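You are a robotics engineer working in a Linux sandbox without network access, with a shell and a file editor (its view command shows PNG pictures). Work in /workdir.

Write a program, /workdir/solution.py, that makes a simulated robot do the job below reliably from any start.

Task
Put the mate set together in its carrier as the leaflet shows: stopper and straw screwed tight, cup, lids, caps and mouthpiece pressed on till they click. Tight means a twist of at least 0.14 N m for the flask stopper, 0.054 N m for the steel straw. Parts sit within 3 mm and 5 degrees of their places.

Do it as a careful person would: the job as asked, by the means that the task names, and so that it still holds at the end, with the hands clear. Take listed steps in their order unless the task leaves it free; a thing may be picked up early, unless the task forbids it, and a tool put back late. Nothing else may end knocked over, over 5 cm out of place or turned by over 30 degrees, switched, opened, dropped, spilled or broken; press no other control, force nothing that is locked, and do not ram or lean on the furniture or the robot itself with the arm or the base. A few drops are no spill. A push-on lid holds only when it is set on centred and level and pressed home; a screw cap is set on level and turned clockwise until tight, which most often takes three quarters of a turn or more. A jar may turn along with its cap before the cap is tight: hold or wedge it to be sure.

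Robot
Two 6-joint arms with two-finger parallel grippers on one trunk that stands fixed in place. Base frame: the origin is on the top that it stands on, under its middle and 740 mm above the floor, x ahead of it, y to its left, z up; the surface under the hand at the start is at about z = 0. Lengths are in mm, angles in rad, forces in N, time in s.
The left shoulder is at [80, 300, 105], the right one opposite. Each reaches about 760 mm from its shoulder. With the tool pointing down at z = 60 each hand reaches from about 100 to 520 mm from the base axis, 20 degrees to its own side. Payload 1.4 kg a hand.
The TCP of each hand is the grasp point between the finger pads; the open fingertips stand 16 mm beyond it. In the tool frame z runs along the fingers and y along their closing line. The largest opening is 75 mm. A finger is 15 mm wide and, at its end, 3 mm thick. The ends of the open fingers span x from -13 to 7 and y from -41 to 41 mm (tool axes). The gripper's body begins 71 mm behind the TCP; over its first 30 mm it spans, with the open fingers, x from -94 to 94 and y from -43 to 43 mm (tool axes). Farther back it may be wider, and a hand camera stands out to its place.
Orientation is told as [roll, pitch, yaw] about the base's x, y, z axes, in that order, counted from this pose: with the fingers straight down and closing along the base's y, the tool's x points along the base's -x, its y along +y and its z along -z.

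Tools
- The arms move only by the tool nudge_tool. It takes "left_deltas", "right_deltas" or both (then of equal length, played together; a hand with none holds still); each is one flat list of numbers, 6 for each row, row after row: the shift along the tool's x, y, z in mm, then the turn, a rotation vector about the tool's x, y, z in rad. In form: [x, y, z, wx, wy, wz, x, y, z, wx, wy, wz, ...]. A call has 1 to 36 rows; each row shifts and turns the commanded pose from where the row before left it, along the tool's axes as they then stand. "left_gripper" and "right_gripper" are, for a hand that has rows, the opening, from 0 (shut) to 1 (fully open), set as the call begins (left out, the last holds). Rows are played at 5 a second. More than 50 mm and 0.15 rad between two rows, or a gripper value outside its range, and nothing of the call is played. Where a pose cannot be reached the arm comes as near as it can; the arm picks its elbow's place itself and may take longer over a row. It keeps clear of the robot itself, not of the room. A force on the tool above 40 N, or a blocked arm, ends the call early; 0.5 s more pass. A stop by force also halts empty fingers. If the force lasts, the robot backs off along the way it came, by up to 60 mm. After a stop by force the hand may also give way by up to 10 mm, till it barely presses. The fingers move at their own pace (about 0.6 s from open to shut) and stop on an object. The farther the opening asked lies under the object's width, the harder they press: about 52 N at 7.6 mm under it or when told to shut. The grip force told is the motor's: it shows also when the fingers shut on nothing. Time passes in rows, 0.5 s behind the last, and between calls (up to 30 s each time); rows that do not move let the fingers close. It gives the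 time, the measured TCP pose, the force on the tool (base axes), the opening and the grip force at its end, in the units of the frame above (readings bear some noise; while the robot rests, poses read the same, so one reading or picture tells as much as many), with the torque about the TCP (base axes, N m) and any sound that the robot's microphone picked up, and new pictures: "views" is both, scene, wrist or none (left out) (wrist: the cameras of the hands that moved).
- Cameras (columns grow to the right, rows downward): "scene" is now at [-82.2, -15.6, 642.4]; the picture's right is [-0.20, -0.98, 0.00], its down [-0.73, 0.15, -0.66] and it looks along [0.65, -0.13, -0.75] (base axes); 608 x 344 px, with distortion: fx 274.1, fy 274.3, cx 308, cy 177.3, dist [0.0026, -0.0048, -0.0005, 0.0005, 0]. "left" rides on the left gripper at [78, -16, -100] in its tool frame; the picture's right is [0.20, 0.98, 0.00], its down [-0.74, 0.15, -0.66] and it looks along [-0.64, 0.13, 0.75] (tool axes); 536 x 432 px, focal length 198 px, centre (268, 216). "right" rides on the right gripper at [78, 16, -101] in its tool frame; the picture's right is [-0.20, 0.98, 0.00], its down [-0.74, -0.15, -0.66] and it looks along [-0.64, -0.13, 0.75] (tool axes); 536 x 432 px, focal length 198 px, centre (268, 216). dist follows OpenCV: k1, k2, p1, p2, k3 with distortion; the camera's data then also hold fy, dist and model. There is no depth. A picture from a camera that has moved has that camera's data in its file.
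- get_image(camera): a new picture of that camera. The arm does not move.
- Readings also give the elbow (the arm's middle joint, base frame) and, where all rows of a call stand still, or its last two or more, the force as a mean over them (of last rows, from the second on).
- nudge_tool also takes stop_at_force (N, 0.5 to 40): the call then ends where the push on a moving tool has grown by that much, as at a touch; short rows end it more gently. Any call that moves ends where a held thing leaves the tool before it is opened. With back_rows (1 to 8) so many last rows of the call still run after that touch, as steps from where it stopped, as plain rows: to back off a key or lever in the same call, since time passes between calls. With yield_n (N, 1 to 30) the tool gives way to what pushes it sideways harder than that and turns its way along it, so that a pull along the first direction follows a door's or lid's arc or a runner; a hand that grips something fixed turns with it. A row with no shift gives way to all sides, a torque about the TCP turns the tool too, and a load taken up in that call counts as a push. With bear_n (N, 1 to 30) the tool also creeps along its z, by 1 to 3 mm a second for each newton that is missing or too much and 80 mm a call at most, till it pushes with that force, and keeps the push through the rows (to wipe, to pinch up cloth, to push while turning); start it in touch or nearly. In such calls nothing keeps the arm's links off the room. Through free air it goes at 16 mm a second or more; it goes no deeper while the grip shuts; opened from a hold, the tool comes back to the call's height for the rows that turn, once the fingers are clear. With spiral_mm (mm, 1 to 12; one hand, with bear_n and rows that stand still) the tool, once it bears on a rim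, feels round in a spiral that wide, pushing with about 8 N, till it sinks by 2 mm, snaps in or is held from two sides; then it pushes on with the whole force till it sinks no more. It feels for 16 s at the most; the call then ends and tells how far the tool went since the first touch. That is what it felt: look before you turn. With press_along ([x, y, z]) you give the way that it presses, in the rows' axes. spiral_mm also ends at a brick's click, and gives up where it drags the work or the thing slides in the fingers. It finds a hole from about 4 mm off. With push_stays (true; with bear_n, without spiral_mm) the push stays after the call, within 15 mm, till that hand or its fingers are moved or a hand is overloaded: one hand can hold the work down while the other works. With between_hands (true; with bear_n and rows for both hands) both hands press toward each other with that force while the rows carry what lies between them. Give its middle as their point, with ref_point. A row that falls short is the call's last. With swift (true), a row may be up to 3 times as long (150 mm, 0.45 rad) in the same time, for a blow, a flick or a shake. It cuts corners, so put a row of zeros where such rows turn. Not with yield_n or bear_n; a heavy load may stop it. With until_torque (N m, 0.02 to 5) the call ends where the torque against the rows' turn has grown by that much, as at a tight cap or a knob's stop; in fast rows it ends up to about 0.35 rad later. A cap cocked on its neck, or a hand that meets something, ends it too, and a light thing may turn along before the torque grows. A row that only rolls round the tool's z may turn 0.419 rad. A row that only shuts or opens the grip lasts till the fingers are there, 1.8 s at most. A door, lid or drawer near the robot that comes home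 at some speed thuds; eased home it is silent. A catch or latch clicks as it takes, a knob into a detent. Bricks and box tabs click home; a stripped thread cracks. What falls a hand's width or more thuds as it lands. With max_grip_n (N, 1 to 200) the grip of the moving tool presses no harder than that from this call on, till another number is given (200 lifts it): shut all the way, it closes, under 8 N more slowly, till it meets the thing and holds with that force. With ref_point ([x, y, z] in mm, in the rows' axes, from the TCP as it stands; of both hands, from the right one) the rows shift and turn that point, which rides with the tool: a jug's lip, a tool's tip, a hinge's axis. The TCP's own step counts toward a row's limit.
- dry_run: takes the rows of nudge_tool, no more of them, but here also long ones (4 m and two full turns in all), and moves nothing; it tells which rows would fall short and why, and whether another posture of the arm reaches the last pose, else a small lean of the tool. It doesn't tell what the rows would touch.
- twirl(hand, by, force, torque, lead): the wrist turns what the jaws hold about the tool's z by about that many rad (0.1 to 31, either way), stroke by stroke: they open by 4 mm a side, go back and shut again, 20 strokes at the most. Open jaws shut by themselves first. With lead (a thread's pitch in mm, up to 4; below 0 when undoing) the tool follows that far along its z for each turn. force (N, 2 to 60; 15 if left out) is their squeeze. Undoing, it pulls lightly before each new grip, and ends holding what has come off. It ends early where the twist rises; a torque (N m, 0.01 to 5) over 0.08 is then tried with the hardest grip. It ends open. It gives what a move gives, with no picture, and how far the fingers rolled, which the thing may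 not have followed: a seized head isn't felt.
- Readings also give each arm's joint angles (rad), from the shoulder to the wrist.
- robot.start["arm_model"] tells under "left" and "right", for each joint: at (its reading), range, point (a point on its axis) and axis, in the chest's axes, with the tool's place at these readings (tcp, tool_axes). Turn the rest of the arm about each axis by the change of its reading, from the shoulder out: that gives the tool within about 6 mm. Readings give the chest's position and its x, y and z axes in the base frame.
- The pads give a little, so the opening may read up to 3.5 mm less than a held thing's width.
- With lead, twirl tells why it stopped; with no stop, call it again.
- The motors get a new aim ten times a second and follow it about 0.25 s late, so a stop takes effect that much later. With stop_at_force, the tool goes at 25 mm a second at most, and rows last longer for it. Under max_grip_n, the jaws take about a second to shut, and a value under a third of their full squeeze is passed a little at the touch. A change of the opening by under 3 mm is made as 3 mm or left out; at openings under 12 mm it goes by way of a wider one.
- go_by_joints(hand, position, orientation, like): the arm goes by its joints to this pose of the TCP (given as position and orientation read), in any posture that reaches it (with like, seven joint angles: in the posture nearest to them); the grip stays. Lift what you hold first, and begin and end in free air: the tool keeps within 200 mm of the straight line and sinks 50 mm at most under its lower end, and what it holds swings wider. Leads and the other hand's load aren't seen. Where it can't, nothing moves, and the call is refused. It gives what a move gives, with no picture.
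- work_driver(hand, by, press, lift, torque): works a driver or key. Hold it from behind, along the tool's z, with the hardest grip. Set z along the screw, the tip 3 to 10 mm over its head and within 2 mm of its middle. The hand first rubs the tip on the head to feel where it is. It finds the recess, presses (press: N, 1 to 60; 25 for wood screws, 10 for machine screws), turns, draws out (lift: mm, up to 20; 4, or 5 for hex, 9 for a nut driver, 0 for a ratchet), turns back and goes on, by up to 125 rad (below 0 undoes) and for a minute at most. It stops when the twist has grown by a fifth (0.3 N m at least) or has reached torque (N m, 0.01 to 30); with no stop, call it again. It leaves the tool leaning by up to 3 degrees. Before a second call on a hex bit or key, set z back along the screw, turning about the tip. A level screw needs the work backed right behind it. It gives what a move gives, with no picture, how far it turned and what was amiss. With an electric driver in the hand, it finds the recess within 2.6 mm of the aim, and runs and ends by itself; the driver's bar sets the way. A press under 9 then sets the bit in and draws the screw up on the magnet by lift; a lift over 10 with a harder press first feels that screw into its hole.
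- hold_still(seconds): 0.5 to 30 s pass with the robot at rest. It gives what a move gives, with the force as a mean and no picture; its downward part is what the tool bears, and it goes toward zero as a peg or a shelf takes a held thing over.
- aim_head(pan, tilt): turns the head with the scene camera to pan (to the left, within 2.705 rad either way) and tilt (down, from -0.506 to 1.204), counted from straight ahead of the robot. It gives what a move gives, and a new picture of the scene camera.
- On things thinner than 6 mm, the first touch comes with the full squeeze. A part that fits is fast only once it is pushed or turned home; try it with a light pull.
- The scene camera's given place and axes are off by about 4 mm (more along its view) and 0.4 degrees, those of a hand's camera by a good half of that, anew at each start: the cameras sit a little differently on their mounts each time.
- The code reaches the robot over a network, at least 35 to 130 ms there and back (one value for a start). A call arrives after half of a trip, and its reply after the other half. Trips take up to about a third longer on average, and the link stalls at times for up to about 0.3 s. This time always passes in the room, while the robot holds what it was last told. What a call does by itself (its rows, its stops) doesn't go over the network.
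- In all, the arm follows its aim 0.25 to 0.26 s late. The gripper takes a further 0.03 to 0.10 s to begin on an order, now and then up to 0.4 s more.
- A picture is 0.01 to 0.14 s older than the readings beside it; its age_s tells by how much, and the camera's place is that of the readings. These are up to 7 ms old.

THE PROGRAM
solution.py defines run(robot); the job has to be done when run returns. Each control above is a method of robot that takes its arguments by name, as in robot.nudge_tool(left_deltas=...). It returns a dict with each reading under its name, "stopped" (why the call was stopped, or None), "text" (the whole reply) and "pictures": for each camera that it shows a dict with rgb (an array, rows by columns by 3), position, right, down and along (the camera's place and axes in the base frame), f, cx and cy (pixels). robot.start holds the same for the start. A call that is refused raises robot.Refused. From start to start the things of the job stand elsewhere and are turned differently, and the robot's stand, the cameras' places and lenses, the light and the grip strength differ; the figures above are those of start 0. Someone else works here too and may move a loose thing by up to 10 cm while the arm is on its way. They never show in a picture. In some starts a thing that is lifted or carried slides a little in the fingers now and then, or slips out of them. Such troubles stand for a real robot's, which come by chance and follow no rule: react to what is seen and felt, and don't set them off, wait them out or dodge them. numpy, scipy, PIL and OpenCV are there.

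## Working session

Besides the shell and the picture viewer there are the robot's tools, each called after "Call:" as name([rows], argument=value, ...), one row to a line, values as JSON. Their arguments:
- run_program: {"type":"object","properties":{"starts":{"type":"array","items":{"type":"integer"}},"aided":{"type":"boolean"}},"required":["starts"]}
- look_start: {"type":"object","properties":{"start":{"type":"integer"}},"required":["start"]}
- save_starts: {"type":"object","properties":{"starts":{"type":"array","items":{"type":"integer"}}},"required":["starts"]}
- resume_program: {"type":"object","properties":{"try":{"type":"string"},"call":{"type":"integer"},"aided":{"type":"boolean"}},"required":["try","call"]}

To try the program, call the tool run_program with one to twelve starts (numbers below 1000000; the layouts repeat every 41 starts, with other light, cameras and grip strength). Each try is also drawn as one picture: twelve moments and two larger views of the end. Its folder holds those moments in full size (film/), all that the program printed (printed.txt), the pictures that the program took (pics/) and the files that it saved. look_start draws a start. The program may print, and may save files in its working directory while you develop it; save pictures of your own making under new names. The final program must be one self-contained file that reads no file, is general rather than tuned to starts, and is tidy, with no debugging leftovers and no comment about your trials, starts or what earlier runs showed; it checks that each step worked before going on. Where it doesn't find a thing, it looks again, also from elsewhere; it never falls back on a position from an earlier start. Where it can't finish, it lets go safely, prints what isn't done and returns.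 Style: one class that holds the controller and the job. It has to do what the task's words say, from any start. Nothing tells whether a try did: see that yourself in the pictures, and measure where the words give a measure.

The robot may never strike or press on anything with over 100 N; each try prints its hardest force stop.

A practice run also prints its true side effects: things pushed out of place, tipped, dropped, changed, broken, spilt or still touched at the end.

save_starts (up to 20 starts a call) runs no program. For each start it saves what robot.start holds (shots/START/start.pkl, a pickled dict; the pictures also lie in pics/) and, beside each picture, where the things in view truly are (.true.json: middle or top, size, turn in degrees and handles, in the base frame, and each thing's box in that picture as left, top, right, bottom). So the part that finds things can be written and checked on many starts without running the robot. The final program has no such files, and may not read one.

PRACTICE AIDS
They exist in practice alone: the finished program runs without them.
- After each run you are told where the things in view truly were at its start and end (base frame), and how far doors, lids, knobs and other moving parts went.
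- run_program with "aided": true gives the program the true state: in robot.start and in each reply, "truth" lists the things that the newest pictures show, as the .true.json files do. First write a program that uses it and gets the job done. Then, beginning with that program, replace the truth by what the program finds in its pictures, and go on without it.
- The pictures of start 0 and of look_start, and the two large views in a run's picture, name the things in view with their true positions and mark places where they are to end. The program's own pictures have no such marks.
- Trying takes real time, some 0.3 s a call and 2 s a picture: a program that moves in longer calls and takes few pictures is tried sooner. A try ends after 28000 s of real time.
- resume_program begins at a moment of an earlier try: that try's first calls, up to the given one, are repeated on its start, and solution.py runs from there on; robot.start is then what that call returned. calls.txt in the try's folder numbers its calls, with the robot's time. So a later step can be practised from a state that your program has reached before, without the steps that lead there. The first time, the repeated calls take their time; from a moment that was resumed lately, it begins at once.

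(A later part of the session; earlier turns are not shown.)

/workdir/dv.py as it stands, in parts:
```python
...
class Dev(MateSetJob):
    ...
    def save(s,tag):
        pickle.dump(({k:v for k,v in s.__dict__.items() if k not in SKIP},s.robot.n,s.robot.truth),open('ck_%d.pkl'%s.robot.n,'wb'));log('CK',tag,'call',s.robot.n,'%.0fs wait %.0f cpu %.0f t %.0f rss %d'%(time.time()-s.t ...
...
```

View /workdir/runs/059_start646/film.png

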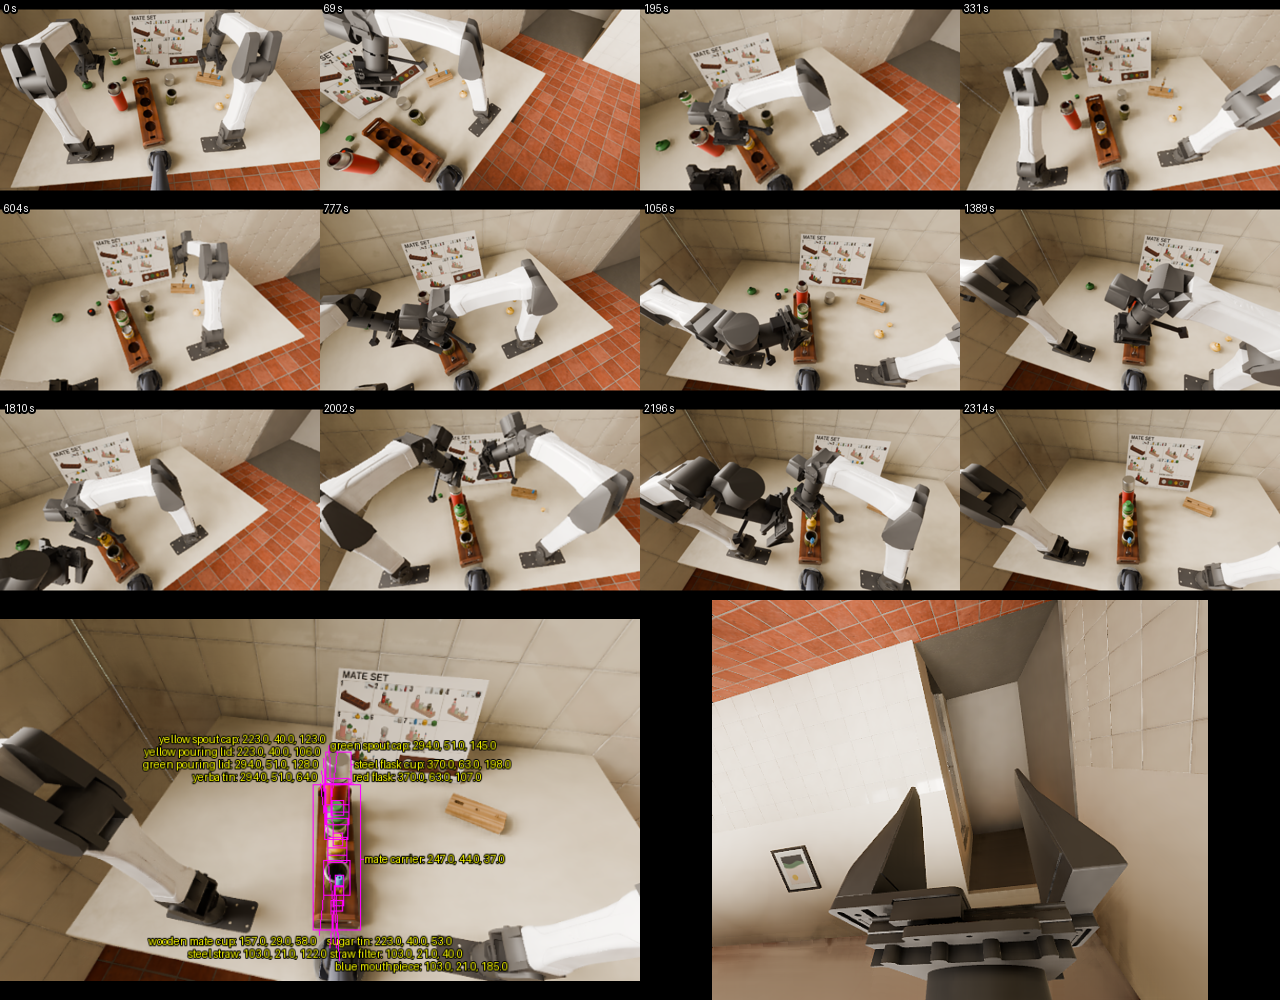

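```bash
cd /workdir && cat > chk59.py <<'EOF'
import numpy as np
# carrier (x,y,deg), flask, yerba, sugar, mate, filter (x,y), filter turn, straw turn, mouthpiece turn
D={645:((187,80,-86),(178,204),(183,125),(188,55),(193,-12),(197,-66),91),
646:((247,44,-171),(370,63),(294,51),(223,40),(157,29),(103,21),-172),
647:((251,-238,99),(270,-361),(258,-283),(247,-215),(238,-148),(229,-94),99),
648:((221,7,85),(210,-115),(217,-38),(224,31),(230,99),(233,153),-95),
649:((252,-196,89),(249,-320),(252,-242),(254,-173),(255,-104),(256,-50),89),
650:((321,-13,31),(213,-76),(281,-36),(341,-2),(401,34),(447,62),30),
651:((165,38,93),(172,-86),(168,-7),(163,61),(160,130),(156,184),-87),
652:((223,94,-72),(186,211),(210,137),(230,70),(251,5),(267,-45),107),
653:((212,12,100),(232,-110),(220,-33),(208,35),(197,103),(187,156),-80),
654:((236,-35,89),(232,-158),(235,-81),(236,-11),(238,58),(238,112),89),
655:((284,-135,-86),(275,-12),(281,-90),(286,-160),(291,-228),(294,-281),-87),
656:((239,-145,-82),(222,-22),(234,-99),(242,-168),(253,-236),(259,-290),-84)}
for s,v in D.items():
    x,y,a=v[0]; c,n=np.cos(np.radians(a)),np.sin(np.radians(a))
    loc=[(round((p[0]-x)*c+(p[1]-y)*n,1),round(-(p[0]-x)*n+(p[1]-y)*c,1)) for p in v[1:6]]
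    print(s,' '.join('%7.1f,%4.1f'%l for l in loc),'filter turn',(v[6]-a+90)%180-90)
EOF
python chk59.py; grep -n "def tighten" -A75 solution.py | cut -c1-130
```

```text
645  -124.3,-0.3   -45.2,-0.9    25.0,-0.7    92.2,-0.4   146.3,-0.2 filter turn -3
646  -124.5, 0.5   -47.5, 0.4    24.3, 0.2    91.2, 0.7   145.8, 0.2 filter turn -1
647  -124.5, 0.5   -45.5, 0.1    23.3, 0.4    90.9,-1.2   145.7,-0.8 filter turn 0
648  -122.5, 0.3   -45.2, 0.1    24.2,-0.9    92.4,-0.9   146.5, 0.8 filter turn 0
649  -124.0, 0.8   -46.0,-0.8    23.0,-1.6    92.0,-1.4   146.0,-1.5 filter turn 0
650  -125.0, 1.6   -46.1, 0.9    22.8,-0.9    92.8,-0.9   146.6,-0.6 filter turn -1
651  -124.2,-0.5   -45.1,-0.6    23.1, 0.8    92.1, 0.2   146.3, 1.3 filter turn 0
652  -122.7, 1.0   -44.9, 0.9    25.0,-0.8    93.3,-0.9   145.8,-1.1 filter turn -1
653  -123.6, 1.5   -45.7,-0.1    23.3,-0.1    92.2,-1.0   146.2,-0.4 filter turn 0
654  -123.1, 1.9   -46.0, 0.2    24.0, 0.4    93.0,-0.4   147.0, 0.6 filter turn 0
655  -123.3,-0.4   -45.1, 0.1    25.1, 0.3    93.3, 0.5   146.3,-0.2 filter turn -1
656  -124.2, 0.3   -46.2, 1.5    23.2,-0.2    92.1, 1.2   146.4,-0.4 filter turn -2
2295:    def tighten(self, name, sweep, wedged):
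2296-        """Turns a part stroke by stroke till a twist well over what it must be has stopped three strokes of four.
2297-
2298-        A wedged base is pressed onto its floor and turns along before such a stop, so there the part is turned till
2299-        its twist has been felt, and for more than a full turn after it is seen to be down.  The straw is kept upright.
2300-        """
2301-        part, hand, twists, lefts, stops = PARTS[name], sweep.hand, [], [], []
2302-        self.swing(hand, name, sweep.start)
2303-        self.swing(hand, name, sweep.start - [0, 0, 0, sweep.turn, 0], rest=4)
2304-        idle = self.reading[hand + "_wrist_torque"][2]
2305-        for count in range(int(40 / sweep.turn)):
2306-            self.swing(hand, name, sweep.start)
2307-            if count % 3 == 2 or name == "straw":
2308-                self.loosen(name, [0, 0, 0.6, 0, 0, 0])
2309-                self.loosen_stack(name)
2310-                self.look(hand)
2311-            lefts.append(self.offset(name, part)[0][2])
2312-            if abs((self.where(hand) - self.grasp_frame(name, sweep.start))[2, 3]) > 2.5:
2313-                self.settle(hand, self.grasp_frame(name, sweep.start), PINCH * UP, within=1.5)
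2314-            self.move(hand, self.grasp_frame(name, sweep.start), opening=0, max_grip_n=part.squeeze, rest=5)
2315-            if not self.grips(hand, name):
2316-                raise RuntimeError(f"the fingers missed the {name}")
2317-            if name == "straw":
2318-                self.put("filter", self.place_of("filter"), [0.3, 0.3, 0.3, 0, 0, 0.05], "carrier")
2319-            axis, near = self.seat_of(part, lefts[-1]), lefts[-1] < 2
2320-            start = tool_frame(pinching(part.pinch, axis, *sweep.start[3:]))
2321-            if wedged:
2322-                end = self.stroke(hand, axis, start, sweep.turn, sweep.push if near else 8, rest=2)
2323-            else:
2324-                end = self.stroke(hand, axis, start, sweep.turn, 3, rest=4, until_torque=2.2 * part.twist)
2325-            twists.append(near * (2 * part.twist if end is None else self.reading[hand + "_wrist_torque"][2] - idle))
2326-            stops.append(near and end is None)
2327-            if end is not None:
2328-                self.move(hand, end, stride=10)
2329-            self.set_fingers(hand, self.spread_for(name))
2330-            self.things[name].local[2, 3] -= np.clip(lefts[-1], 0, part.pitch * sweep.turn / (2 * np.pi))
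2331-            overturned = np.sum(np.less(lefts, 1)) * sweep.turn > 7
2332-            if sum(stops[-4:]) > 2 or (wedged and overturned and max(twists) > part.twist):
2333-                return
2334-        if wedged or np.mean(twists[-4:]) < part.twist:
2335-            raise RuntimeError(f"the {name} does not get tight")
2336-
2337-    # ------------------------------------------------------------------------------------------------------- the job
2338-
2339-    def sits(self, name, play=0.0):
2340-        """Whether a part is seen to be on its base, at its seat or up to the play above it."""
2341-        if self.lost(name) or self.things[name].parent != PARTS[name].base:
2342-            return False
2343-        place, lean = self.offset(name, PARTS[name])
2344-        return np.linalg.norm(place - np.clip(place[2], 0, play) * UP) < 2.8 and lean < 4 * DEG
2345-
2346-    def take(self, name, planner):
2347-        """Picks up a part for the leg that the planner gives."""
2348-        if name == "filter" and upright(self.where(name)):
2349-            self.orient(name, self.look_around(name, to_world(self.where(name), 22 * UP), 4))
2350-        leg = planner(name)
2351-        if not leg:
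2352-            (self.fallen if name in self.strayed else self.strayed).add(name)
2353-            raise self.cramped(f"no way to bring the {name} to its place")
2354-        self.pick(name, leg)
2355-        return leg
2356-
2357-    def stage(self, name):
2358-        """Moves a part aside early if the parts before it, once in the carrier, would bar the way to it."""
2359-        if name in self.fallen:
2360-            self.find(name)
2361-        later = self.foreseen(name)
2362-        leg = upright(self.where(name)) and later.plan(name)
2363-        least = leg.merit + 5 if leg else -50
2364-        if least < 10 and upright(self.where(name)) and self.relay(name, later, least):
2365-            self.find(name)
2366-            self.set_down(name, self.take(name, lambda name: self.relay(name, self.foreseen(name), least - 3)))
2367-
2368-    def tidy(self):
2369-        """Finds the parts that are gone from their places and may be in the way; stands up those that lean."""
2370-        for name in self.left:
```

```bash
cd /workdir && python - <<'EOF'
from PIL import Image
import glob
ims=[]
for s in range(645,657):
    f=sorted(glob.glob(f'runs/059_start{s}/film/11_*.png'))[0]
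    im=Image.open(f).convert('RGB'); ims.append(im.resize((480,272)))
W=Image.new('RGB',(480*3,272*4))
for i,im in enumerate(ims): W.paste(im,((i%3)*480,(i//3)*272))
W.save('v/ends59.png')
EOF
```

```text
(no output)
```

View /workdir/v/ends59.png

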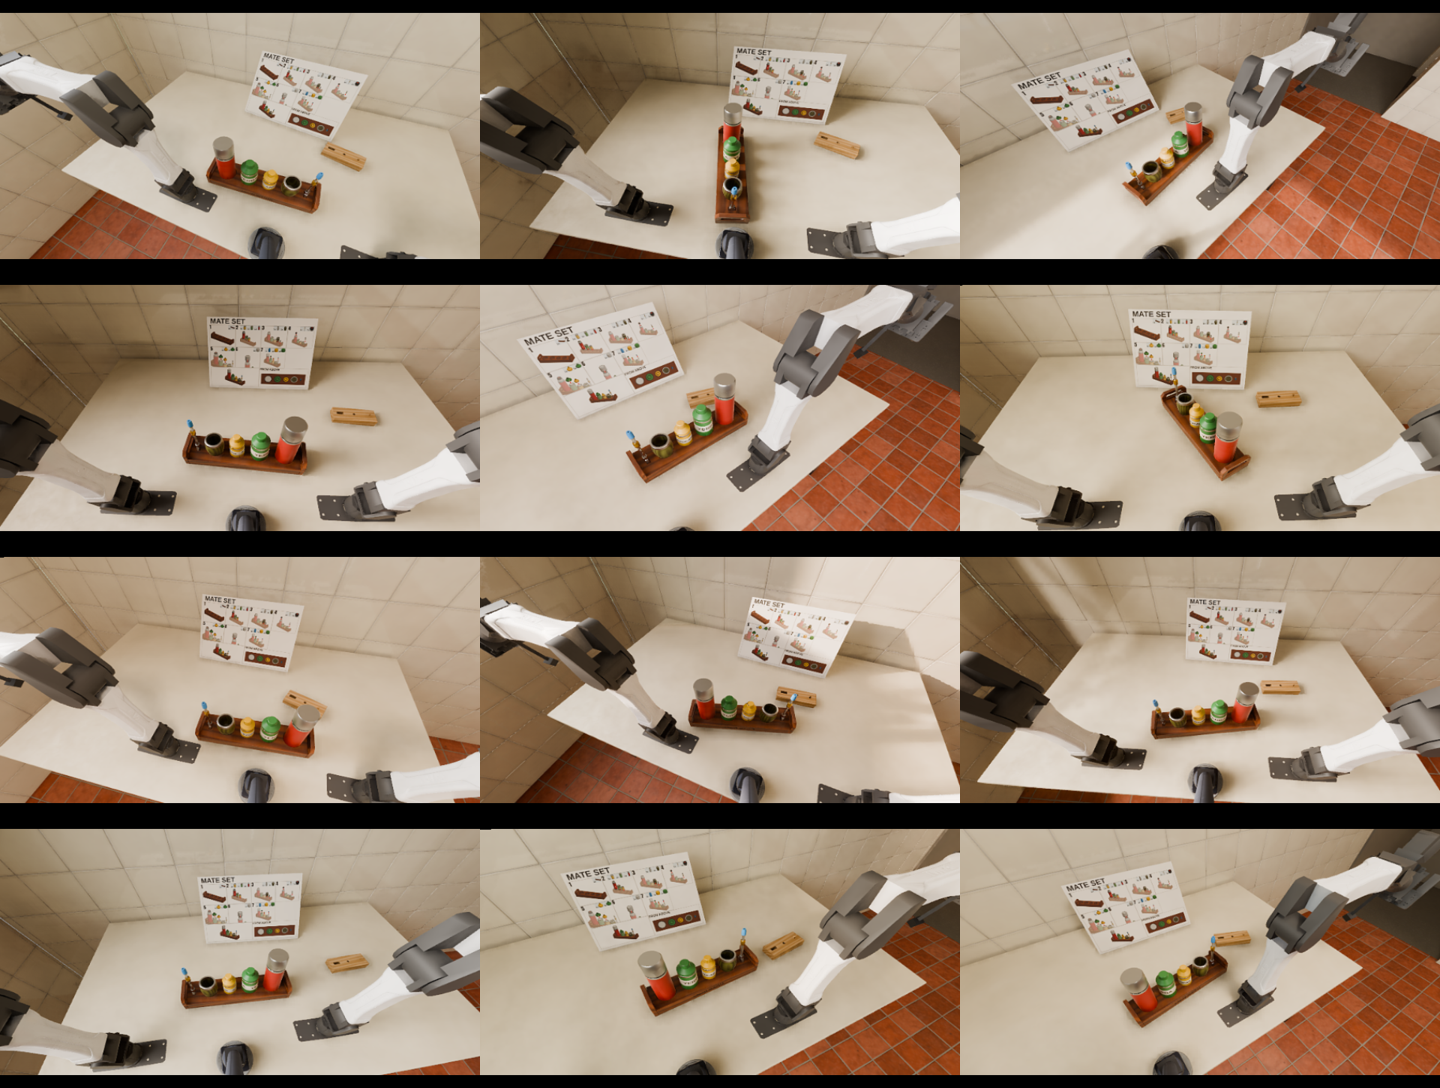

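```bash
cd /workdir && cp solution.py solution_final4.py && grep -n -E "open\(|pickle|truth|imwrite|\.save\(|import |^class |^def run|TODO|debug" solution.py | cut -c1-120; grep -n -i -E "#.*(start [0-9]|run [0-9]|trial|earlier run|layout)" solution.py | head; grep -n "print(" solution.py | cut -c1-140
```

```text
7:import contextlib
8:import copy
9:import re
10:from types import SimpleNamespace
12:import cv2
13:import numpy as np
14:from scipy.linalg import block_diag
15:from scipy.spatial import ConvexHull
16:from scipy.spatial.transform import Rotation
810:class MateSetJob:
2477:def run(robot):
2452:            print(f"Setback: {self.reason}.")
2474:        print(report)
```

Call:
run_program(starts=[657,658,659,660,661,662,663,664,665,666,667,668])

```text
start 657: the program ran to its end; ended at 2258 s after 970 calls; force stops 0; side effects: none; picture: runs/060_start657/film.png
truly, at the start (base frame, mm): mate carrier middle [290.0, -52.0, 37.0], turned 178.0 degrees; red flask middle [443.0, 326.0, 93.0], turned -100.0 degrees; yerba tin middle [436.0, 413.0, 50.0], turned -22.0 degrees; sugar tin middle [413.0, -471.0, 39.0], turned 109.0 degrees; wooden mate cup middle [583.0, -323.0, 44.0], turned 77.0 degrees; straw filter middle [515.0, -51.0, 26.0], turned 78.0 degrees; flask stopper middle [363.0, 211.0, 16.0], turned 170.0 degrees; steel flask cup middle [531.0, 311.0, 27.0], turned 159.0 degrees; green pouring lid middle [232.0, 263.0, 21.0], turned -69.0 degrees; yellow pouring lid middle [278.0, -162.0, 21.0], turned -72.0 degrees; yellow spout cap middle [523.0, -211.0, 9.0], turned 69.0 degrees; steel straw middle [455.0, -323.0, 72.0], turned -88.0 degrees; blue mouthpiece middle [456.0, -373.0, 42.0], turned -88.0 degrees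; straw holder middle [455.0, -323.0, 20.0], turned 2.0 degrees; leaflet middle [667.0, -40.0, 133.0], turned -89.0 degrees
truly, at the end (base frame, mm): mate carrier middle [290.0, -52.0, 37.0], turned 178.0 degrees; red flask middle [414.0, -57.0, 107.0], turned -152.0 degrees; yerba tin middle [337.0, -54.0, 64.0], turned -20.0 degrees; sugar tin middle [266.0, -52.0, 53.0], turned -60.0 degrees; wooden mate cup middle [199.0, -49.0, 58.0], turned 143.0 degrees; straw filter middle [144.0, -47.0, 40.0], turned -4.0 degrees; steel flask cup middle [414.0, -57.0, 198.0], turned 116.0 degrees; green pouring lid middle [337.0, -54.0, 128.0], turned -99.0 degrees; green spout cap middle [337.0, -54.0, 145.0], turned 150.0 degrees; yellow pouring lid middle [266.0, -52.0, 106.0], turned -78.0 degrees; yellow spout cap middle [266.0, -52.0, 123.0], turned 109.0 degrees; steel straw middle [144.0, -47.0, 122.0], turned 19.0 degrees; blue mouthpiece middle [144.0, -47.0, 185.0], turned -5.0 degrees
Setback: the right hand was stopped on its way.
Setback: the right hand was stopped on its way.
Setback: no clear way for the right hand.
Setback: no clear way for the right hand.
Setback: no clear way for the left hand.
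The mate set is put together.

start 658: the program ran to its end; ended at 2128 s after 943 calls; force stops 0; side effects: none; picture: runs/060_start658/film.png
truly, at the start (base frame, mm): mate carrier middle [359.0, 87.0, 37.0], turned 101.0 degrees; red flask middle [374.0, 616.0, 93.0], turned -114.0 degrees; yerba tin middle [186.0, 478.0, 50.0], turned 75.0 degrees; sugar tin middle [386.0, -353.0, 39.0], turned 52.0 degrees; wooden mate cup middle [554.0, -199.0, 44.0], turned -176.0 degrees; straw filter middle [523.0, 55.0, 26.0], turned -117.0 degrees; flask stopper middle [216.0, 382.0, 16.0], turned -63.0 degrees; steel flask cup middle [519.0, 513.0, 27.0], turned 150.0 degrees; green pouring lid middle [374.0, 417.0, 21.0], turned 155.0 degrees; green spout cap middle [509.0, 163.0, 9.0], turned 48.0 degrees; yellow pouring lid middle [290.0, -212.0, 21.0], turned 120.0 degrees; yellow spout cap middle [604.0, -263.0, 9.0], turned 150.0 degrees; steel straw middle [403.0, -193.0, 72.0], turned -83.0 degrees; blue mouthpiece middle [409.0, -243.0, 42.0], turned -83.0 degrees; straw holder middle [403.0, -193.0, 20.0], turned 7.0 degrees; leaflet middle [670.0, 147.0, 133.0], turned -91.0 degrees
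truly, at the end (base frame, mm): mate carrier middle [359.0, 88.0, 37.0], turned 101.0 degrees; red flask middle [383.0, -35.0, 107.0], turned 152.0 degrees; yerba tin middle [368.0, 42.0, 64.0], turned -30.0 degrees; sugar tin middle [354.0, 111.0, 53.0], turned 116.0 degrees; wooden mate cup middle [341.0, 179.0, 58.0], turned -71.0 degrees; straw filter middle [331.0, 231.0, 40.0], turned -81.0 degrees; steel flask cup middle [383.0, -35.0, 198.0], turned 79.0 degrees; green pouring lid middle [368.0, 42.0, 128.0], turned 73.0 degrees; green spout cap middle [368.0, 42.0, 145.0], turned 25.0 degrees; yellow pouring lid middle [354.0, 111.0, 106.0], turned 143.0 degrees; yellow spout cap middle [354.0, 111.0, 123.0], turned 166.0 degrees; steel straw middle [331.0, 231.0, 122.0], turned -8.0 degrees; blue mouthpiece middle [331.0, 231.0, 185.0], turned -39.0 degrees
The mate set is put together.

start 659: the program ran to its end; ended at 1876 s after 829 calls; force stops 0; side effects: none; picture: runs/060_start659/film.png
truly, at the start (base frame, mm): mate carrier middle [198.0, 5.0, 37.0], turned -101.0 degrees; red flask middle [377.0, 179.0, 93.0], turned -144.0 degrees; yerba tin middle [476.0, 186.0, 50.0], turned 151.0 degrees; sugar tin middle [607.0, -330.0, 39.0], turned -83.0 degrees; wooden mate cup middle [354.0, -86.0, 44.0], turned -97.0 degrees; straw filter middle [461.0, -186.0, 26.0], turned -174.0 degrees; flask stopper middle [469.0, -135.0, 16.0], turned -109.0 degrees; steel flask cup middle [373.0, 413.0, 27.0], turned 161.0 degrees; green pouring lid middle [547.0, 366.0, 21.0], turned 98.0 degrees; green spout cap middle [371.0, 97.0, 9.0], turned 152.0 degrees; yellow pouring lid middle [551.0, -508.0, 21.0], turned -58.0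 degrees; yellow spout cap middle [421.0, -437.0, 9.0], turned 142.0 degrees; steel straw middle [361.0, -218.0, 72.0], turned -67.0 degrees; blue mouthpiece middle [380.0, -264.0, 42.0], turned -67.0 degrees; straw holder middle [361.0, -218.0, 20.0], turned 23.0 degrees; leaflet middle [663.0, 26.0, 133.0], turned -85.0 degrees
truly, at the end (base frame, mm): mate carrier middle [198.0, 5.0, 37.0], turned -101.0 degrees; red flask middle [222.0, 127.0, 107.0], turned -161.0 degrees; yerba tin middle [207.0, 49.0, 64.0], turned 49.0 degrees; sugar tin middle [193.0, -20.0, 53.0], turned -17.0 degrees; wooden mate cup middle [181.0, -85.0, 58.0], turned -74.0 degrees; straw filter middle [169.0, -139.0, 40.0], turned -102.0 degrees; steel flask cup middle [222.0, 127.0, 198.0], turned 94.0 degrees; green pouring lid middle [207.0, 49.0, 128.0], turned 7.0 degrees; green spout cap middle [207.0, 49.0, 145.0], turned 167.0 degrees; yellow pouring lid middle [193.0, -20.0, 106.0], turned 16.0 degrees; yellow spout cap middle [193.0, -20.0, 123.0], turned -134.0 degrees; steel straw middle [169.0, -139.0, 122.0], turned -5.0 degrees; blue mouthpiece middle [169.0, -139.0, 185.0], turned -16.0 degrees
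The mate set is put together.

start 660: the program ran to its end; ended at 1997 s after 872 calls; force stops 0; side effects: none; picture: runs/060_start660/film.png
truly, at the start (base frame, mm): mate carrier middle [261.0, 22.0, 37.0], turned 174.0 degrees; red flask middle [372.0, 352.0, 93.0], turned 157.0 degrees; yerba tin middle [201.0, 195.0, 50.0], turned -146.0 degrees; sugar tin middle [80.0, -147.0, 39.0], turned -176.0 degrees; wooden mate cup middle [508.0, -373.0, 44.0], turned -57.0 degrees; straw filter middle [192.0, -76.0, 26.0], turned -49.0 degrees; flask stopper middle [320.0, 202.0, 16.0], turned -5.0 degrees; steel flask cup middle [546.0, 302.0, 27.0], turned 19.0 degrees; green pouring lid middle [414.0, 223.0, 21.0], turned 26.0 degrees; green spout cap middle [300.0, 292.0, 9.0], turned -84.0 degrees; yellow pouring lid middle [419.0, -91.0, 21.0], turned 108.0 degrees; yellow spout cap middle [344.0, -106.0, 9.0], turned 168.0 degrees; steel straw middle [229.0, -367.0, 72.0], turned -126.0 degrees; straw holder middle [229.0, -367.0, 20.0], turned -36.0 degrees; leaflet middle [607.0, -23.0, 133.0], turned -92.0 degrees
truly, at the end (base frame, mm): mate carrier middle [262.0, 22.0, 37.0], turned 174.0 degrees; red flask middle [385.0, 10.0, 107.0], turned 99.0 degrees; yerba tin middle [308.0, 16.0, 64.0], turned 167.0 degrees; sugar tin middle [238.0, 25.0, 53.0], turned -151.0 degrees; wooden mate cup middle [171.0, 32.0, 58.0], turned 94.0 degrees; straw filter middle [116.0, 38.0, 40.0], turned -8.0 degrees; steel flask cup middle [385.0, 10.0, 198.0], turned -23.0 degrees; green pouring lid middle [308.0, 16.0, 128.0], turned 13.0 degrees; green spout cap middle [308.0, 16.0, 145.0], turned -95.0 degrees; yellow pouring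 lid middle [238.0, 25.0, 106.0], turned 35.0 degrees; yellow spout cap middle [238.0, 25.0, 123.0], turned 165.0 degrees; steel straw middle [116.0, 38.0, 122.0], turned 44.0 degrees; blue mouthpiece middle [116.0, 38.0, 185.0], turned 26.0 degrees
The mate set is put together.

start 661: the program ran to its end; ended at 2003 s after 919 calls; force stops 0; side effects: none; picture: runs/060_start661/film.png
truly, at the start (base frame, mm): mate carrier middle [242.0, -209.0, 37.0], turned 93.0 degrees; red flask middle [640.0, 147.0, 93.0], turned 130.0 degrees; yerba tin middle [460.0, 92.0, 50.0], turned -139.0 degrees; sugar tin middle [284.0, -488.0, 39.0], turned -29.0 degrees; wooden mate cup middle [463.0, -334.0, 44.0], turned -43.0 degrees; straw filter middle [411.0, -241.0, 26.0], turned 104.0 degrees; flask stopper middle [408.0, -90.0, 16.0], turned 76.0 degrees; steel flask cup middle [377.0, -175.0, 27.0], turned -53.0 degrees; green pouring lid middle [306.0, 169.0, 21.0], turned -157.0 degrees; green spout cap middle [472.0, -16.0, 9.0], turned 91.0 degrees; yellow pouring lid middle [348.0, -318.0, 21.0], turned -169.0 degrees; yellow spout cap middle [589.0, -457.0, 9.0], turned 87.0 degrees; steel straw middle [412.0, -519.0, 72.0], turned -80.0 degrees; blue mouthpiece middle [421.0, -568.0, 42.0], turned -80.0 degrees; straw holder middle [412.0, -519.0, 20.0], turned 10.0 degrees
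truly, at the end (base frame, mm): mate carrier middle [241.0, -209.0, 37.0], turned 93.0 degrees; red flask middle [248.0, -333.0, 107.0], turned 76.0 degrees; yerba tin middle [243.0, -255.0, 64.0], turned 177.0 degrees; sugar tin middle [240.0, -185.0, 53.0], turned 21.0 degrees; wooden mate cup middle [237.0, -116.0, 58.0], turned 19.0 degrees; straw filter middle [233.0, -63.0, 40.0], turned 91.0 degrees; steel flask cup middle [248.0, -333.0, 198.0], turned -130.0 degrees; green pouring lid middle [243.0, -255.0, 128.0], turned 96.0 degrees; green spout cap middle [243.0, -255.0, 145.0], turned 24.0 degrees; yellow pouring lid middle [240.0, -185.0, 106.0], turned -52.0 degrees; yellow spout cap middle [240.0, -185.0, 123.0], turned 89.0 degrees; steel straw middle [233.0, -63.0, 122.0], turned 27.0 degrees; blue mouthpiece middle [233.0, -63.0, 185.0], turned 11.0 degrees
The mate set is put together.

start 662: the program ran to its end; ended at 1937 s after 833 calls; force stops 0; side effects: none; picture: runs/060_start662/film.png
truly, at the start (base frame, mm): mate carrier middle [249.0, -21.0, 37.0], turned 1.0 degrees; red flask middle [574.0, 253.0, 93.0], turned -29.0 degrees; yerba tin middle [466.0, 183.0, 50.0], turned -151.0 degrees; wooden mate cup middle [510.0, -98.0, 44.0], turned 90.0 degrees; straw filter middle [274.0, -235.0, 26.0], turned -99.0 degrees; flask stopper middle [447.0, 371.0, 16.0], turned -42.0 degrees; steel flask cup middle [363.0, 405.0, 27.0], turned 157.0 degrees; green pouring lid middle [197.0, 217.0, 21.0], turned -122.0 degrees; green spout cap middle [291.0, 161.0, 9.0], turned -15.0 degrees; yellow pouring lid middle [391.0, -145.0, 21.0], turned -130.0 degrees; yellow spout cap middle [305.0, -187.0,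 9.0], turned 37.0 degrees; steel straw middle [470.0, -366.0, 72.0], turned -76.0 degrees; blue mouthpiece middle [482.0, -414.0, 42.0], turned -76.0 degrees; straw holder middle [470.0, -366.0, 20.0], turned 14.0 degrees; leaflet middle [668.0, -121.0, 133.0], turned -87.0 degrees
truly, at the end (base frame, mm): mate carrier middle [249.0, -21.0, 37.0], turned 1.0 degrees; red flask middle [124.0, -25.0, 107.0], turned -116.0 degrees; yerba tin middle [203.0, -21.0, 64.0], turned 170.0 degrees; sugar tin middle [272.0, -21.0, 53.0], turned -54.0 degrees; wooden mate cup middle [342.0, -19.0, 58.0], turned 42.0 degrees; steel flask cup middle [124.0, -25.0, 198.0], turned 57.0 degrees; green pouring lid middle [203.0, -21.0, 128.0], turned 65.0 degrees; green spout cap middle [203.0, -21.0, 145.0], turned -103.0 degrees; yellow pouring lid middle [272.0, -21.0, 106.0], turned -113.0 degrees; yellow spout cap middle [272.0, -21.0, 123.0], turned 65.0 degrees; steel straw middle [395.0, -18.0, 122.0], turned -7.0 degrees; blue mouthpiece middle [395.0, -18.0, 185.0], turned -22.0 degrees
The mate set is put together.

start 663: the program ran to its end; ended at 2203 s after 949 calls; force stops 0; side effects: none; picture: runs/060_start663/film.png
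truly, at the start (base frame, mm): mate carrier middle [166.0, 44.0, 37.0], turned -102.0 degrees; red flask middle [639.0, 426.0, 93.0], turned -100.0 degrees; yerba tin middle [409.0, 235.0, 50.0], turned -158.0 degrees; sugar tin middle [506.0, -93.0, 39.0], turned 22.0 degrees; wooden mate cup middle [373.0, -105.0, 44.0], turned 116.0 degrees; straw filter middle [280.0, -209.0, 26.0], turned 140.0 degrees; flask stopper middle [414.0, 600.0, 16.0], turned -56.0 degrees; steel flask cup middle [469.0, 453.0, 27.0], turned 149.0 degrees; green pouring lid middle [379.0, 368.0, 21.0], turned -10.0 degrees; green spout cap middle [394.0, -4.0, 9.0], turned -180.0 degrees; yellow pouring lid middle [442.0, 132.0, 21.0], turned -173.0 degrees; yellow spout cap middle [528.0, -263.0, 9.0], turned -108.0 degrees; steel straw middle [383.0, -252.0, 72.0], turned -90.0 degrees; blue mouthpiece middle [383.0, -302.0, 42.0], turned -90.0 degrees; straw holder middle [383.0, -252.0, 20.0], turned 0.0 degrees; leaflet middle [672.0, 74.0, 133.0], turned -92.0 degrees
truly, at the end (base frame, mm): mate carrier middle [166.0, 44.0, 37.0], turned -102.0 degrees; red flask middle [192.0, 165.0, 107.0], turned -125.0 degrees; yerba tin middle [176.0, 90.0, 64.0], turned 152.0 degrees; sugar tin middle [161.0, 21.0, 53.0], turned -9.0 degrees; wooden mate cup middle [147.0, -47.0, 58.0], turned 156.0 degrees; straw filter middle [135.0, -99.0, 40.0], turned -104.0 degrees; steel flask cup middle [192.0, 165.0, 198.0], turned 86.0 degrees; green pouring lid middle [176.0, 90.0, 128.0], turned -94.0 degrees; green spout cap middle [176.0, 90.0, 145.0], turned -140.0 degrees; yellow pouring lid middle [161.0, 21.0, 106.0], turned 141.0 degrees; yellow spout cap middle [161.0, 21.0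, 123.0], turned -51.0 degrees; steel straw middle [135.0, -99.0, 122.0], turned -8.0 degrees; blue mouthpiece middle [135.0, -99.0, 185.0], turned -21.0 degrees
Setback: the sugar tin slipped out of the fingers.
Setback: the left hand was stopped on its way.
The mate set is put together.

start 664: the program ran to its end; ended at 2097 s after 960 calls; force stops 0; side effects: none; picture: runs/060_start664/film.png
truly, at the start (base frame, mm): mate carrier middle [203.0, 35.0, 37.0], turned 123.0 degrees; red flask middle [422.0, 260.0, 93.0], turned -59.0 degrees; yerba tin middle [304.0, 301.0, 50.0], turned -163.0 degrees; sugar tin middle [504.0, -372.0, 39.0], turned -63.0 degrees; wooden mate cup middle [445.0, -45.0, 44.0], turned 116.0 degrees; straw filter middle [264.0, -374.0, 26.0], turned 167.0 degrees; flask stopper middle [418.0, 380.0, 16.0], turned -129.0 degrees; steel flask cup middle [395.0, 154.0, 27.0], turned 24.0 degrees; green pouring lid middle [529.0, 511.0, 21.0], turned 30.0 degrees; green spout cap middle [428.0, 476.0, 9.0], turned 105.0 degrees; yellow pouring lid middle [401.0, -368.0, 21.0], turned 66.0 degrees; yellow spout cap middle [323.0, -323.0, 9.0], turned 88.0 degrees; steel straw middle [437.0, -205.0, 72.0], turned -77.0 degrees; blue mouthpiece middle [448.0, -253.0, 42.0], turned -77.0 degrees; straw holder middle [437.0, -205.0, 20.0], turned 13.0 degrees
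truly, at the end (base frame, mm): mate carrier middle [203.0, 35.0, 37.0], turned 123.0 degrees; red flask middle [269.0, -70.0, 107.0], turned -118.0 degrees; yerba tin middle [227.0, -4.0, 64.0], turned 137.0 degrees; sugar tin middle [189.0, 56.0, 53.0], turned 161.0 degrees; wooden mate cup middle [153.0, 113.0, 58.0], turned 118.0 degrees; straw filter middle [125.0, 159.0, 40.0], turned -60.0 degrees; steel flask cup middle [269.0, -70.0, 198.0], turned -13.0 degrees; green pouring lid middle [227.0, -4.0, 128.0], turned -53.0 degrees; green spout cap middle [227.0, -4.0, 145.0], turned 19.0 degrees; yellow pouring lid middle [189.0, 56.0, 106.0], turned 162.0 degrees; yellow spout cap middle [189.0, 56.0, 123.0], turned 176.0 degrees; steel straw middle [125.0, 159.0, 122.0], turned 0.0 degrees; blue mouthpiece middle [125.0, 159.0, 185.0], turned 4.0 degrees
Setback: the right hand was stopped on its way.
The mate set is put together.

start 665: the program ran to its end; ended at 2010 s after 875 calls; force stops 0; side effects: none; picture: runs/060_start665/film.png
truly, at the start (base frame, mm): mate carrier middle [279.0, -69.0, 37.0], turned 4.0 degrees; red flask middle [533.0, 65.0, 93.0], turned -115.0 degrees; yerba tin middle [408.0, 236.0, 50.0], turned -62.0 degrees; wooden mate cup middle [636.0, -511.0, 44.0], turned 38.0 degrees; straw filter middle [263.0, -274.0, 26.0], turned -156.0 degrees; flask stopper middle [371.0, -259.0, 16.0], turned -10.0 degrees; steel flask cup middle [311.0, 64.0, 27.0], turned -27.0 degrees; green pouring lid middle [196.0, 320.0, 21.0], turned 100.0 degrees; green spout cap middle [593.0, 181.0, 9.0], turned 29.0 degrees; yellow pouring lid middle [160.0, -226.0, 21.0], turned -145.0 degrees; yellow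 spout cap middle [393.0, -321.0, 9.0], turned -71.0 degrees; steel straw middle [365.0, -495.0, 72.0], turned -91.0 degrees; blue mouthpiece middle [364.0, -545.0, 42.0], turned -91.0 degrees; leaflet middle [615.0, -228.0, 133.0], turned -90.0 degrees; straw holder middle [365.0, -495.0, 20.0], turned -1.0 degrees
truly, at the end (base frame, mm): mate carrier middle [279.0, -69.0, 37.0], turned 4.0 degrees; red flask middle [155.0, -79.0, 107.0], turned -170.0 degrees; yerba tin middle [232.0, -73.0, 64.0], turned -107.0 degrees; sugar tin middle [302.0, -67.0, 53.0], turned 110.0 degrees; wooden mate cup middle [371.0, -63.0, 58.0], turned 4.0 degrees; steel flask cup middle [155.0, -79.0, 198.0], turned -60.0 degrees; green pouring lid middle [232.0, -73.0, 128.0], turned -80.0 degrees; green spout cap middle [232.0, -73.0, 145.0], turned -81.0 degrees; yellow pouring lid middle [302.0, -67.0, 106.0], turned -91.0 degrees; yellow spout cap middle [302.0, -67.0, 123.0], turned -24.0 degrees; steel straw middle [424.0, -58.0, 122.0], turned -14.0 degrees; blue mouthpiece middle [424.0, -58.0, 185.0], turned -18.0 degrees
The mate set is put together.

start 666: the program ran to its end; ended at 1866 s after 820 calls; force stops 0; side effects: none; picture: runs/060_start666/film.png
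truly, at the start (base frame, mm): mate carrier middle [271.0, 17.0, 37.0], turned -20.0 degrees; red flask middle [546.0, 304.0, 93.0], turned 93.0 degrees; yerba tin middle [180.0, 316.0, 50.0], turned -66.0 degrees; sugar tin middle [606.0, -416.0, 39.0], turned -177.0 degrees; wooden mate cup middle [181.0, -149.0, 44.0], turned -83.0 degrees; flask stopper middle [402.0, -187.0, 16.0], turned -20.0 degrees; steel flask cup middle [394.0, 181.0, 27.0], turned 63.0 degrees; green pouring lid middle [468.0, 491.0, 21.0], turned -60.0 degrees; green spout cap middle [464.0, 242.0, 9.0], turned 174.0 degrees; yellow pouring lid middle [245.0, -370.0, 21.0], turned 138.0 degrees; yellow spout cap middle [336.0, -167.0, 9.0], turned -3.0 degrees; steel straw middle [356.0, -307.0, 72.0], turned -81.0 degrees; blue mouthpiece middle [364.0, -356.0, 42.0], turned -81.0 degrees; straw holder middle [356.0, -307.0, 20.0], turned 9.0 degrees; leaflet middle [594.0, -39.0, 133.0], turned -89.0 degrees
truly, at the end (base frame, mm): mate carrier middle [271.0, 17.0, 37.0], turned -20.0 degrees; red flask middle [156.0, 61.0, 107.0], turned 18.0 degrees; yerba tin middle [228.0, 34.0, 64.0], turned -119.0 degrees; sugar tin middle [294.0, 9.0, 53.0], turned -113.0 degrees; wooden mate cup middle [358.0, -14.0, 58.0], turned -55.0 degrees; steel flask cup middle [156.0, 61.0, 198.0], turned 15.0 degrees; green pouring lid middle [228.0, 34.0, 128.0], turned -85.0 degrees; green spout cap middle [228.0, 34.0, 145.0], turned 56.0 degrees; yellow pouring lid middle [294.0, 9.0, 106.0], turned -161.0 degrees; yellow spout cap middle [294.0, 9.0, 123.0], turned 23.0 degrees; steel straw middle [408.0, -34.0, 122.0], turned -9.0 degrees; blue mouthpiece middle [408.0, -34.0, 185.0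], turned -33.0 degrees
The mate set is put together.

start 667: the program ran to its end; ended at 1960 s after 856 calls; force stops 0; side effects: none; picture: runs/060_start667/film.png
truly, at the start (base frame, mm): mate carrier middle [314.0, -202.0, 37.0], turned -90.0 degrees; red flask middle [155.0, 1.0, 93.0], turned 39.0 degrees; yerba tin middle [463.0, 44.0, 50.0], turned 167.0 degrees; sugar tin middle [309.0, -669.0, 39.0], turned -19.0 degrees; wooden mate cup middle [502.0, -494.0, 44.0], turned -152.0 degrees; straw filter middle [217.0, -229.0, 26.0], turned 100.0 degrees; flask stopper middle [477.0, -185.0, 16.0], turned 29.0 degrees; steel flask cup middle [237.0, 137.0, 27.0], turned 89.0 degrees; green pouring lid middle [408.0, 303.0, 21.0], turned -127.0 degrees; green spout cap middle [381.0, 93.0, 9.0], turned 160.0 degrees; yellow spout cap middle [308.0, -436.0, 9.0], turned -81.0 degrees; steel straw middle [382.0, -523.0, 72.0], turned -77.0 degrees; blue mouthpiece middle [394.0, -572.0, 42.0], turned -77.0 degrees; straw holder middle [382.0, -523.0, 20.0], turned 13.0 degrees
truly, at the end (base frame, mm): mate carrier middle [314.0, -202.0, 37.0], turned -90.0 degrees; red flask middle [313.0, -78.0, 107.0], turned 52.0 degrees; yerba tin middle [314.0, -156.0, 64.0], turned 138.0 degrees; sugar tin middle [315.0, -227.0, 53.0], turned 53.0 degrees; wooden mate cup middle [314.0, -295.0, 58.0], turned -82.0 degrees; straw filter middle [314.0, -348.0, 40.0], turned 89.0 degrees; steel flask cup middle [313.0, -78.0, 198.0], turned 62.0 degrees; green pouring lid middle [314.0, -156.0, 128.0], turned 168.0 degrees; green spout cap middle [314.0, -156.0, 145.0], turned -165.0 degrees; yellow pouring lid middle [315.0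, -227.0, 106.0], turned -30.0 degrees; yellow spout cap middle [315.0, -227.0, 123.0], turned -13.0 degrees; steel straw middle [314.0, -348.0, 122.0], turned -19.0 degrees; blue mouthpiece middle [314.0, -348.0, 185.0], turned -48.0 degrees
The mate set is put together.

start 668: the program ran to its end; ended at 2631 s after 1217 calls; force stops 0; side effects: none; picture: runs/060_start668/film.png
truly, at the start (base frame, mm): mate carrier middle [213.0, -226.0, 37.0], turned 75.0 degrees; red flask middle [424.0, 34.0, 93.0], turned 41.0 degrees; yerba tin middle [259.0, 23.0, 50.0], turned 109.0 degrees; sugar tin middle [370.0, -109.0, 39.0], turned 112.0 degrees; wooden mate cup middle [239.0, -468.0, 44.0], turned 70.0 degrees; straw filter middle [398.0, -171.0, 26.0], turned 120.0 degrees; flask stopper middle [447.0, 265.0, 16.0], turned 23.0 degrees; steel flask cup middle [531.0, 173.0, 27.0], turned 179.0 degrees; green pouring lid middle [415.0, 168.0, 21.0], turned 36.0 degrees; green spout cap middle [349.0, 54.0, 9.0], turned 179.0 degrees; yellow pouring lid middle [474.0, -197.0, 21.0], turned 141.0 degrees; yellow spout cap middle [499.0, -394.0, 9.0], turned -64.0 degrees; steel straw middle [388.0, -492.0, 72.0], turned -96.0 degrees; blue mouthpiece middle [383.0, -542.0, 42.0], turned -96.0 degrees; straw holder middle [388.0, -492.0, 20.0], turned -6.0 degrees
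truly, at the end (base frame, mm): mate carrier middle [213.0, -226.0, 37.0], turned 75.0 degrees; red flask middle [183.0, -346.0, 107.0], turned -36.0 degrees; yerba tin middle [201.0, -271.0, 64.0], turned 88.0 degrees; sugar tin middle [219.0, -204.0, 53.0], turned 77.0 degrees; wooden mate cup middle [237.0, -137.0, 58.0], turned 132.0 degrees; straw filter middle [251.0, -85.0, 40.0], turned 75.0 degrees; steel flask cup middle [183.0, -346.0, 198.0], turned 101.0 degrees; green pouring lid middle [201.0, -271.0, 128.0], turned -16.0 degrees; green spout cap middle [201.0, -271.0, 145.0], turned 128.0 degrees; yellow pouring lid middle [219.0, -204.0, 106.0], turned 55.0 degrees; yellow spout cap middle [219.0, -204.0, 123.0], turned -21.0 degrees; steel straw middle [251.0, -85.0, 122.0], turned 16.0 degrees; blue mouthpiece middle [251.0, -85.0, 185.0], turned -10.0 degrees
Setback: the green lid is not where it was.
The mate set is put together.
```

```bash
cd /workdir && python - <<'EOF'
from PIL import Image
import glob
ims=[]
for s in range(657,669):
    f=sorted(glob.glob(f'runs/060_start{s}/film/11_*.png'))[0]
    im=Image.open(f).convert('RGB'); ims.append(im.resize((480,272)))
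W=Image.new('RGB',(480*3,272*4))
for i,im in enumerate(ims): W.paste(im,((i%3)*480,(i//3)*272))
W.save('v/ends60.png')
EOF
head -5 runs/060_start657/calls.txt | cut -c1-200; for s in 657 663 664; do echo == $s; grep -n -i -E "stop|left the|thud|block|refus" runs/060_start$s/calls.txt | cut -c1-220 | head -12; done; ls runs/060_start657/pics | wc -l; ls runs/060_start657/pics | head -8; grep -n "stopped on its way" -B22 -A3 solution.py | cut -c1-130
```

```text
1 2.6 s nudge_tool
2 5.2 s nudge_tool
3 11.3 s nudge_tool
4 15.8 s nudge_tool
5 17.2 s aim_head
== 657
== 663
== 664
638
000_left.json
000_left.png
000_right.json
000_right.png
000_scene.json
000_scene.png
007_scene.json
007_scene.png
1136-        return self.route(hand, pose_of(self.where(hand)), goal, WIDEST, self.obstacles(hand), None, 60) is not None
1137-
1138-    def travel(self, hand, goal, opening=None):
1139-        """Takes a hand to a pose by a clear way, and sets the fingers as it starts."""
1140-        width = self.opening[hand] if opening is None else opening
1141-        start, prisms, load = pose_of(self.where(hand)), self.obstacles(hand), self.present_load(hand)
1142-        for _ in range(4):
1143-            way = self.route(hand, start, goal, width, prisms, load)
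1144-            if way is not None:
1145-                break
1146-        else:
1147-            raise self.cramped(f"no clear way for the {hand} hand")
1148-        stride = 22 if self.held(hand) else 36
1149-        poses = []
1150-        for a, b in zip(way[:-1], way[1:]):
1151-            length = np.linalg.norm((b - a) * [1, 1, 1, 260, 260])
1152-            if length > 1:
1153-                share = np.linspace(0, 1, int(length / stride) + 3)[1:, None]
1154-                poses += list(a + (b - a) * (0.5 * share + 0.5 * share ** 2 * (3 - 2 * share)))
1155-        self.lag[hand] = np.zeros(6)
1156-        aims = self.command_for(hand, tool_frame(poses or way[-1:]))
1157-        if not self.command(hand, aims, stride=48, opening=opening):
1158:            raise RuntimeError(f"the {hand} hand was stopped on its way")
1159-        if np.abs(self.joints[hand] - joint_angles(hand, aims[-1])).max() > 0.06:
1160-            self.anchor(hand)
1161-            self.command(hand, aims[-1:])
```

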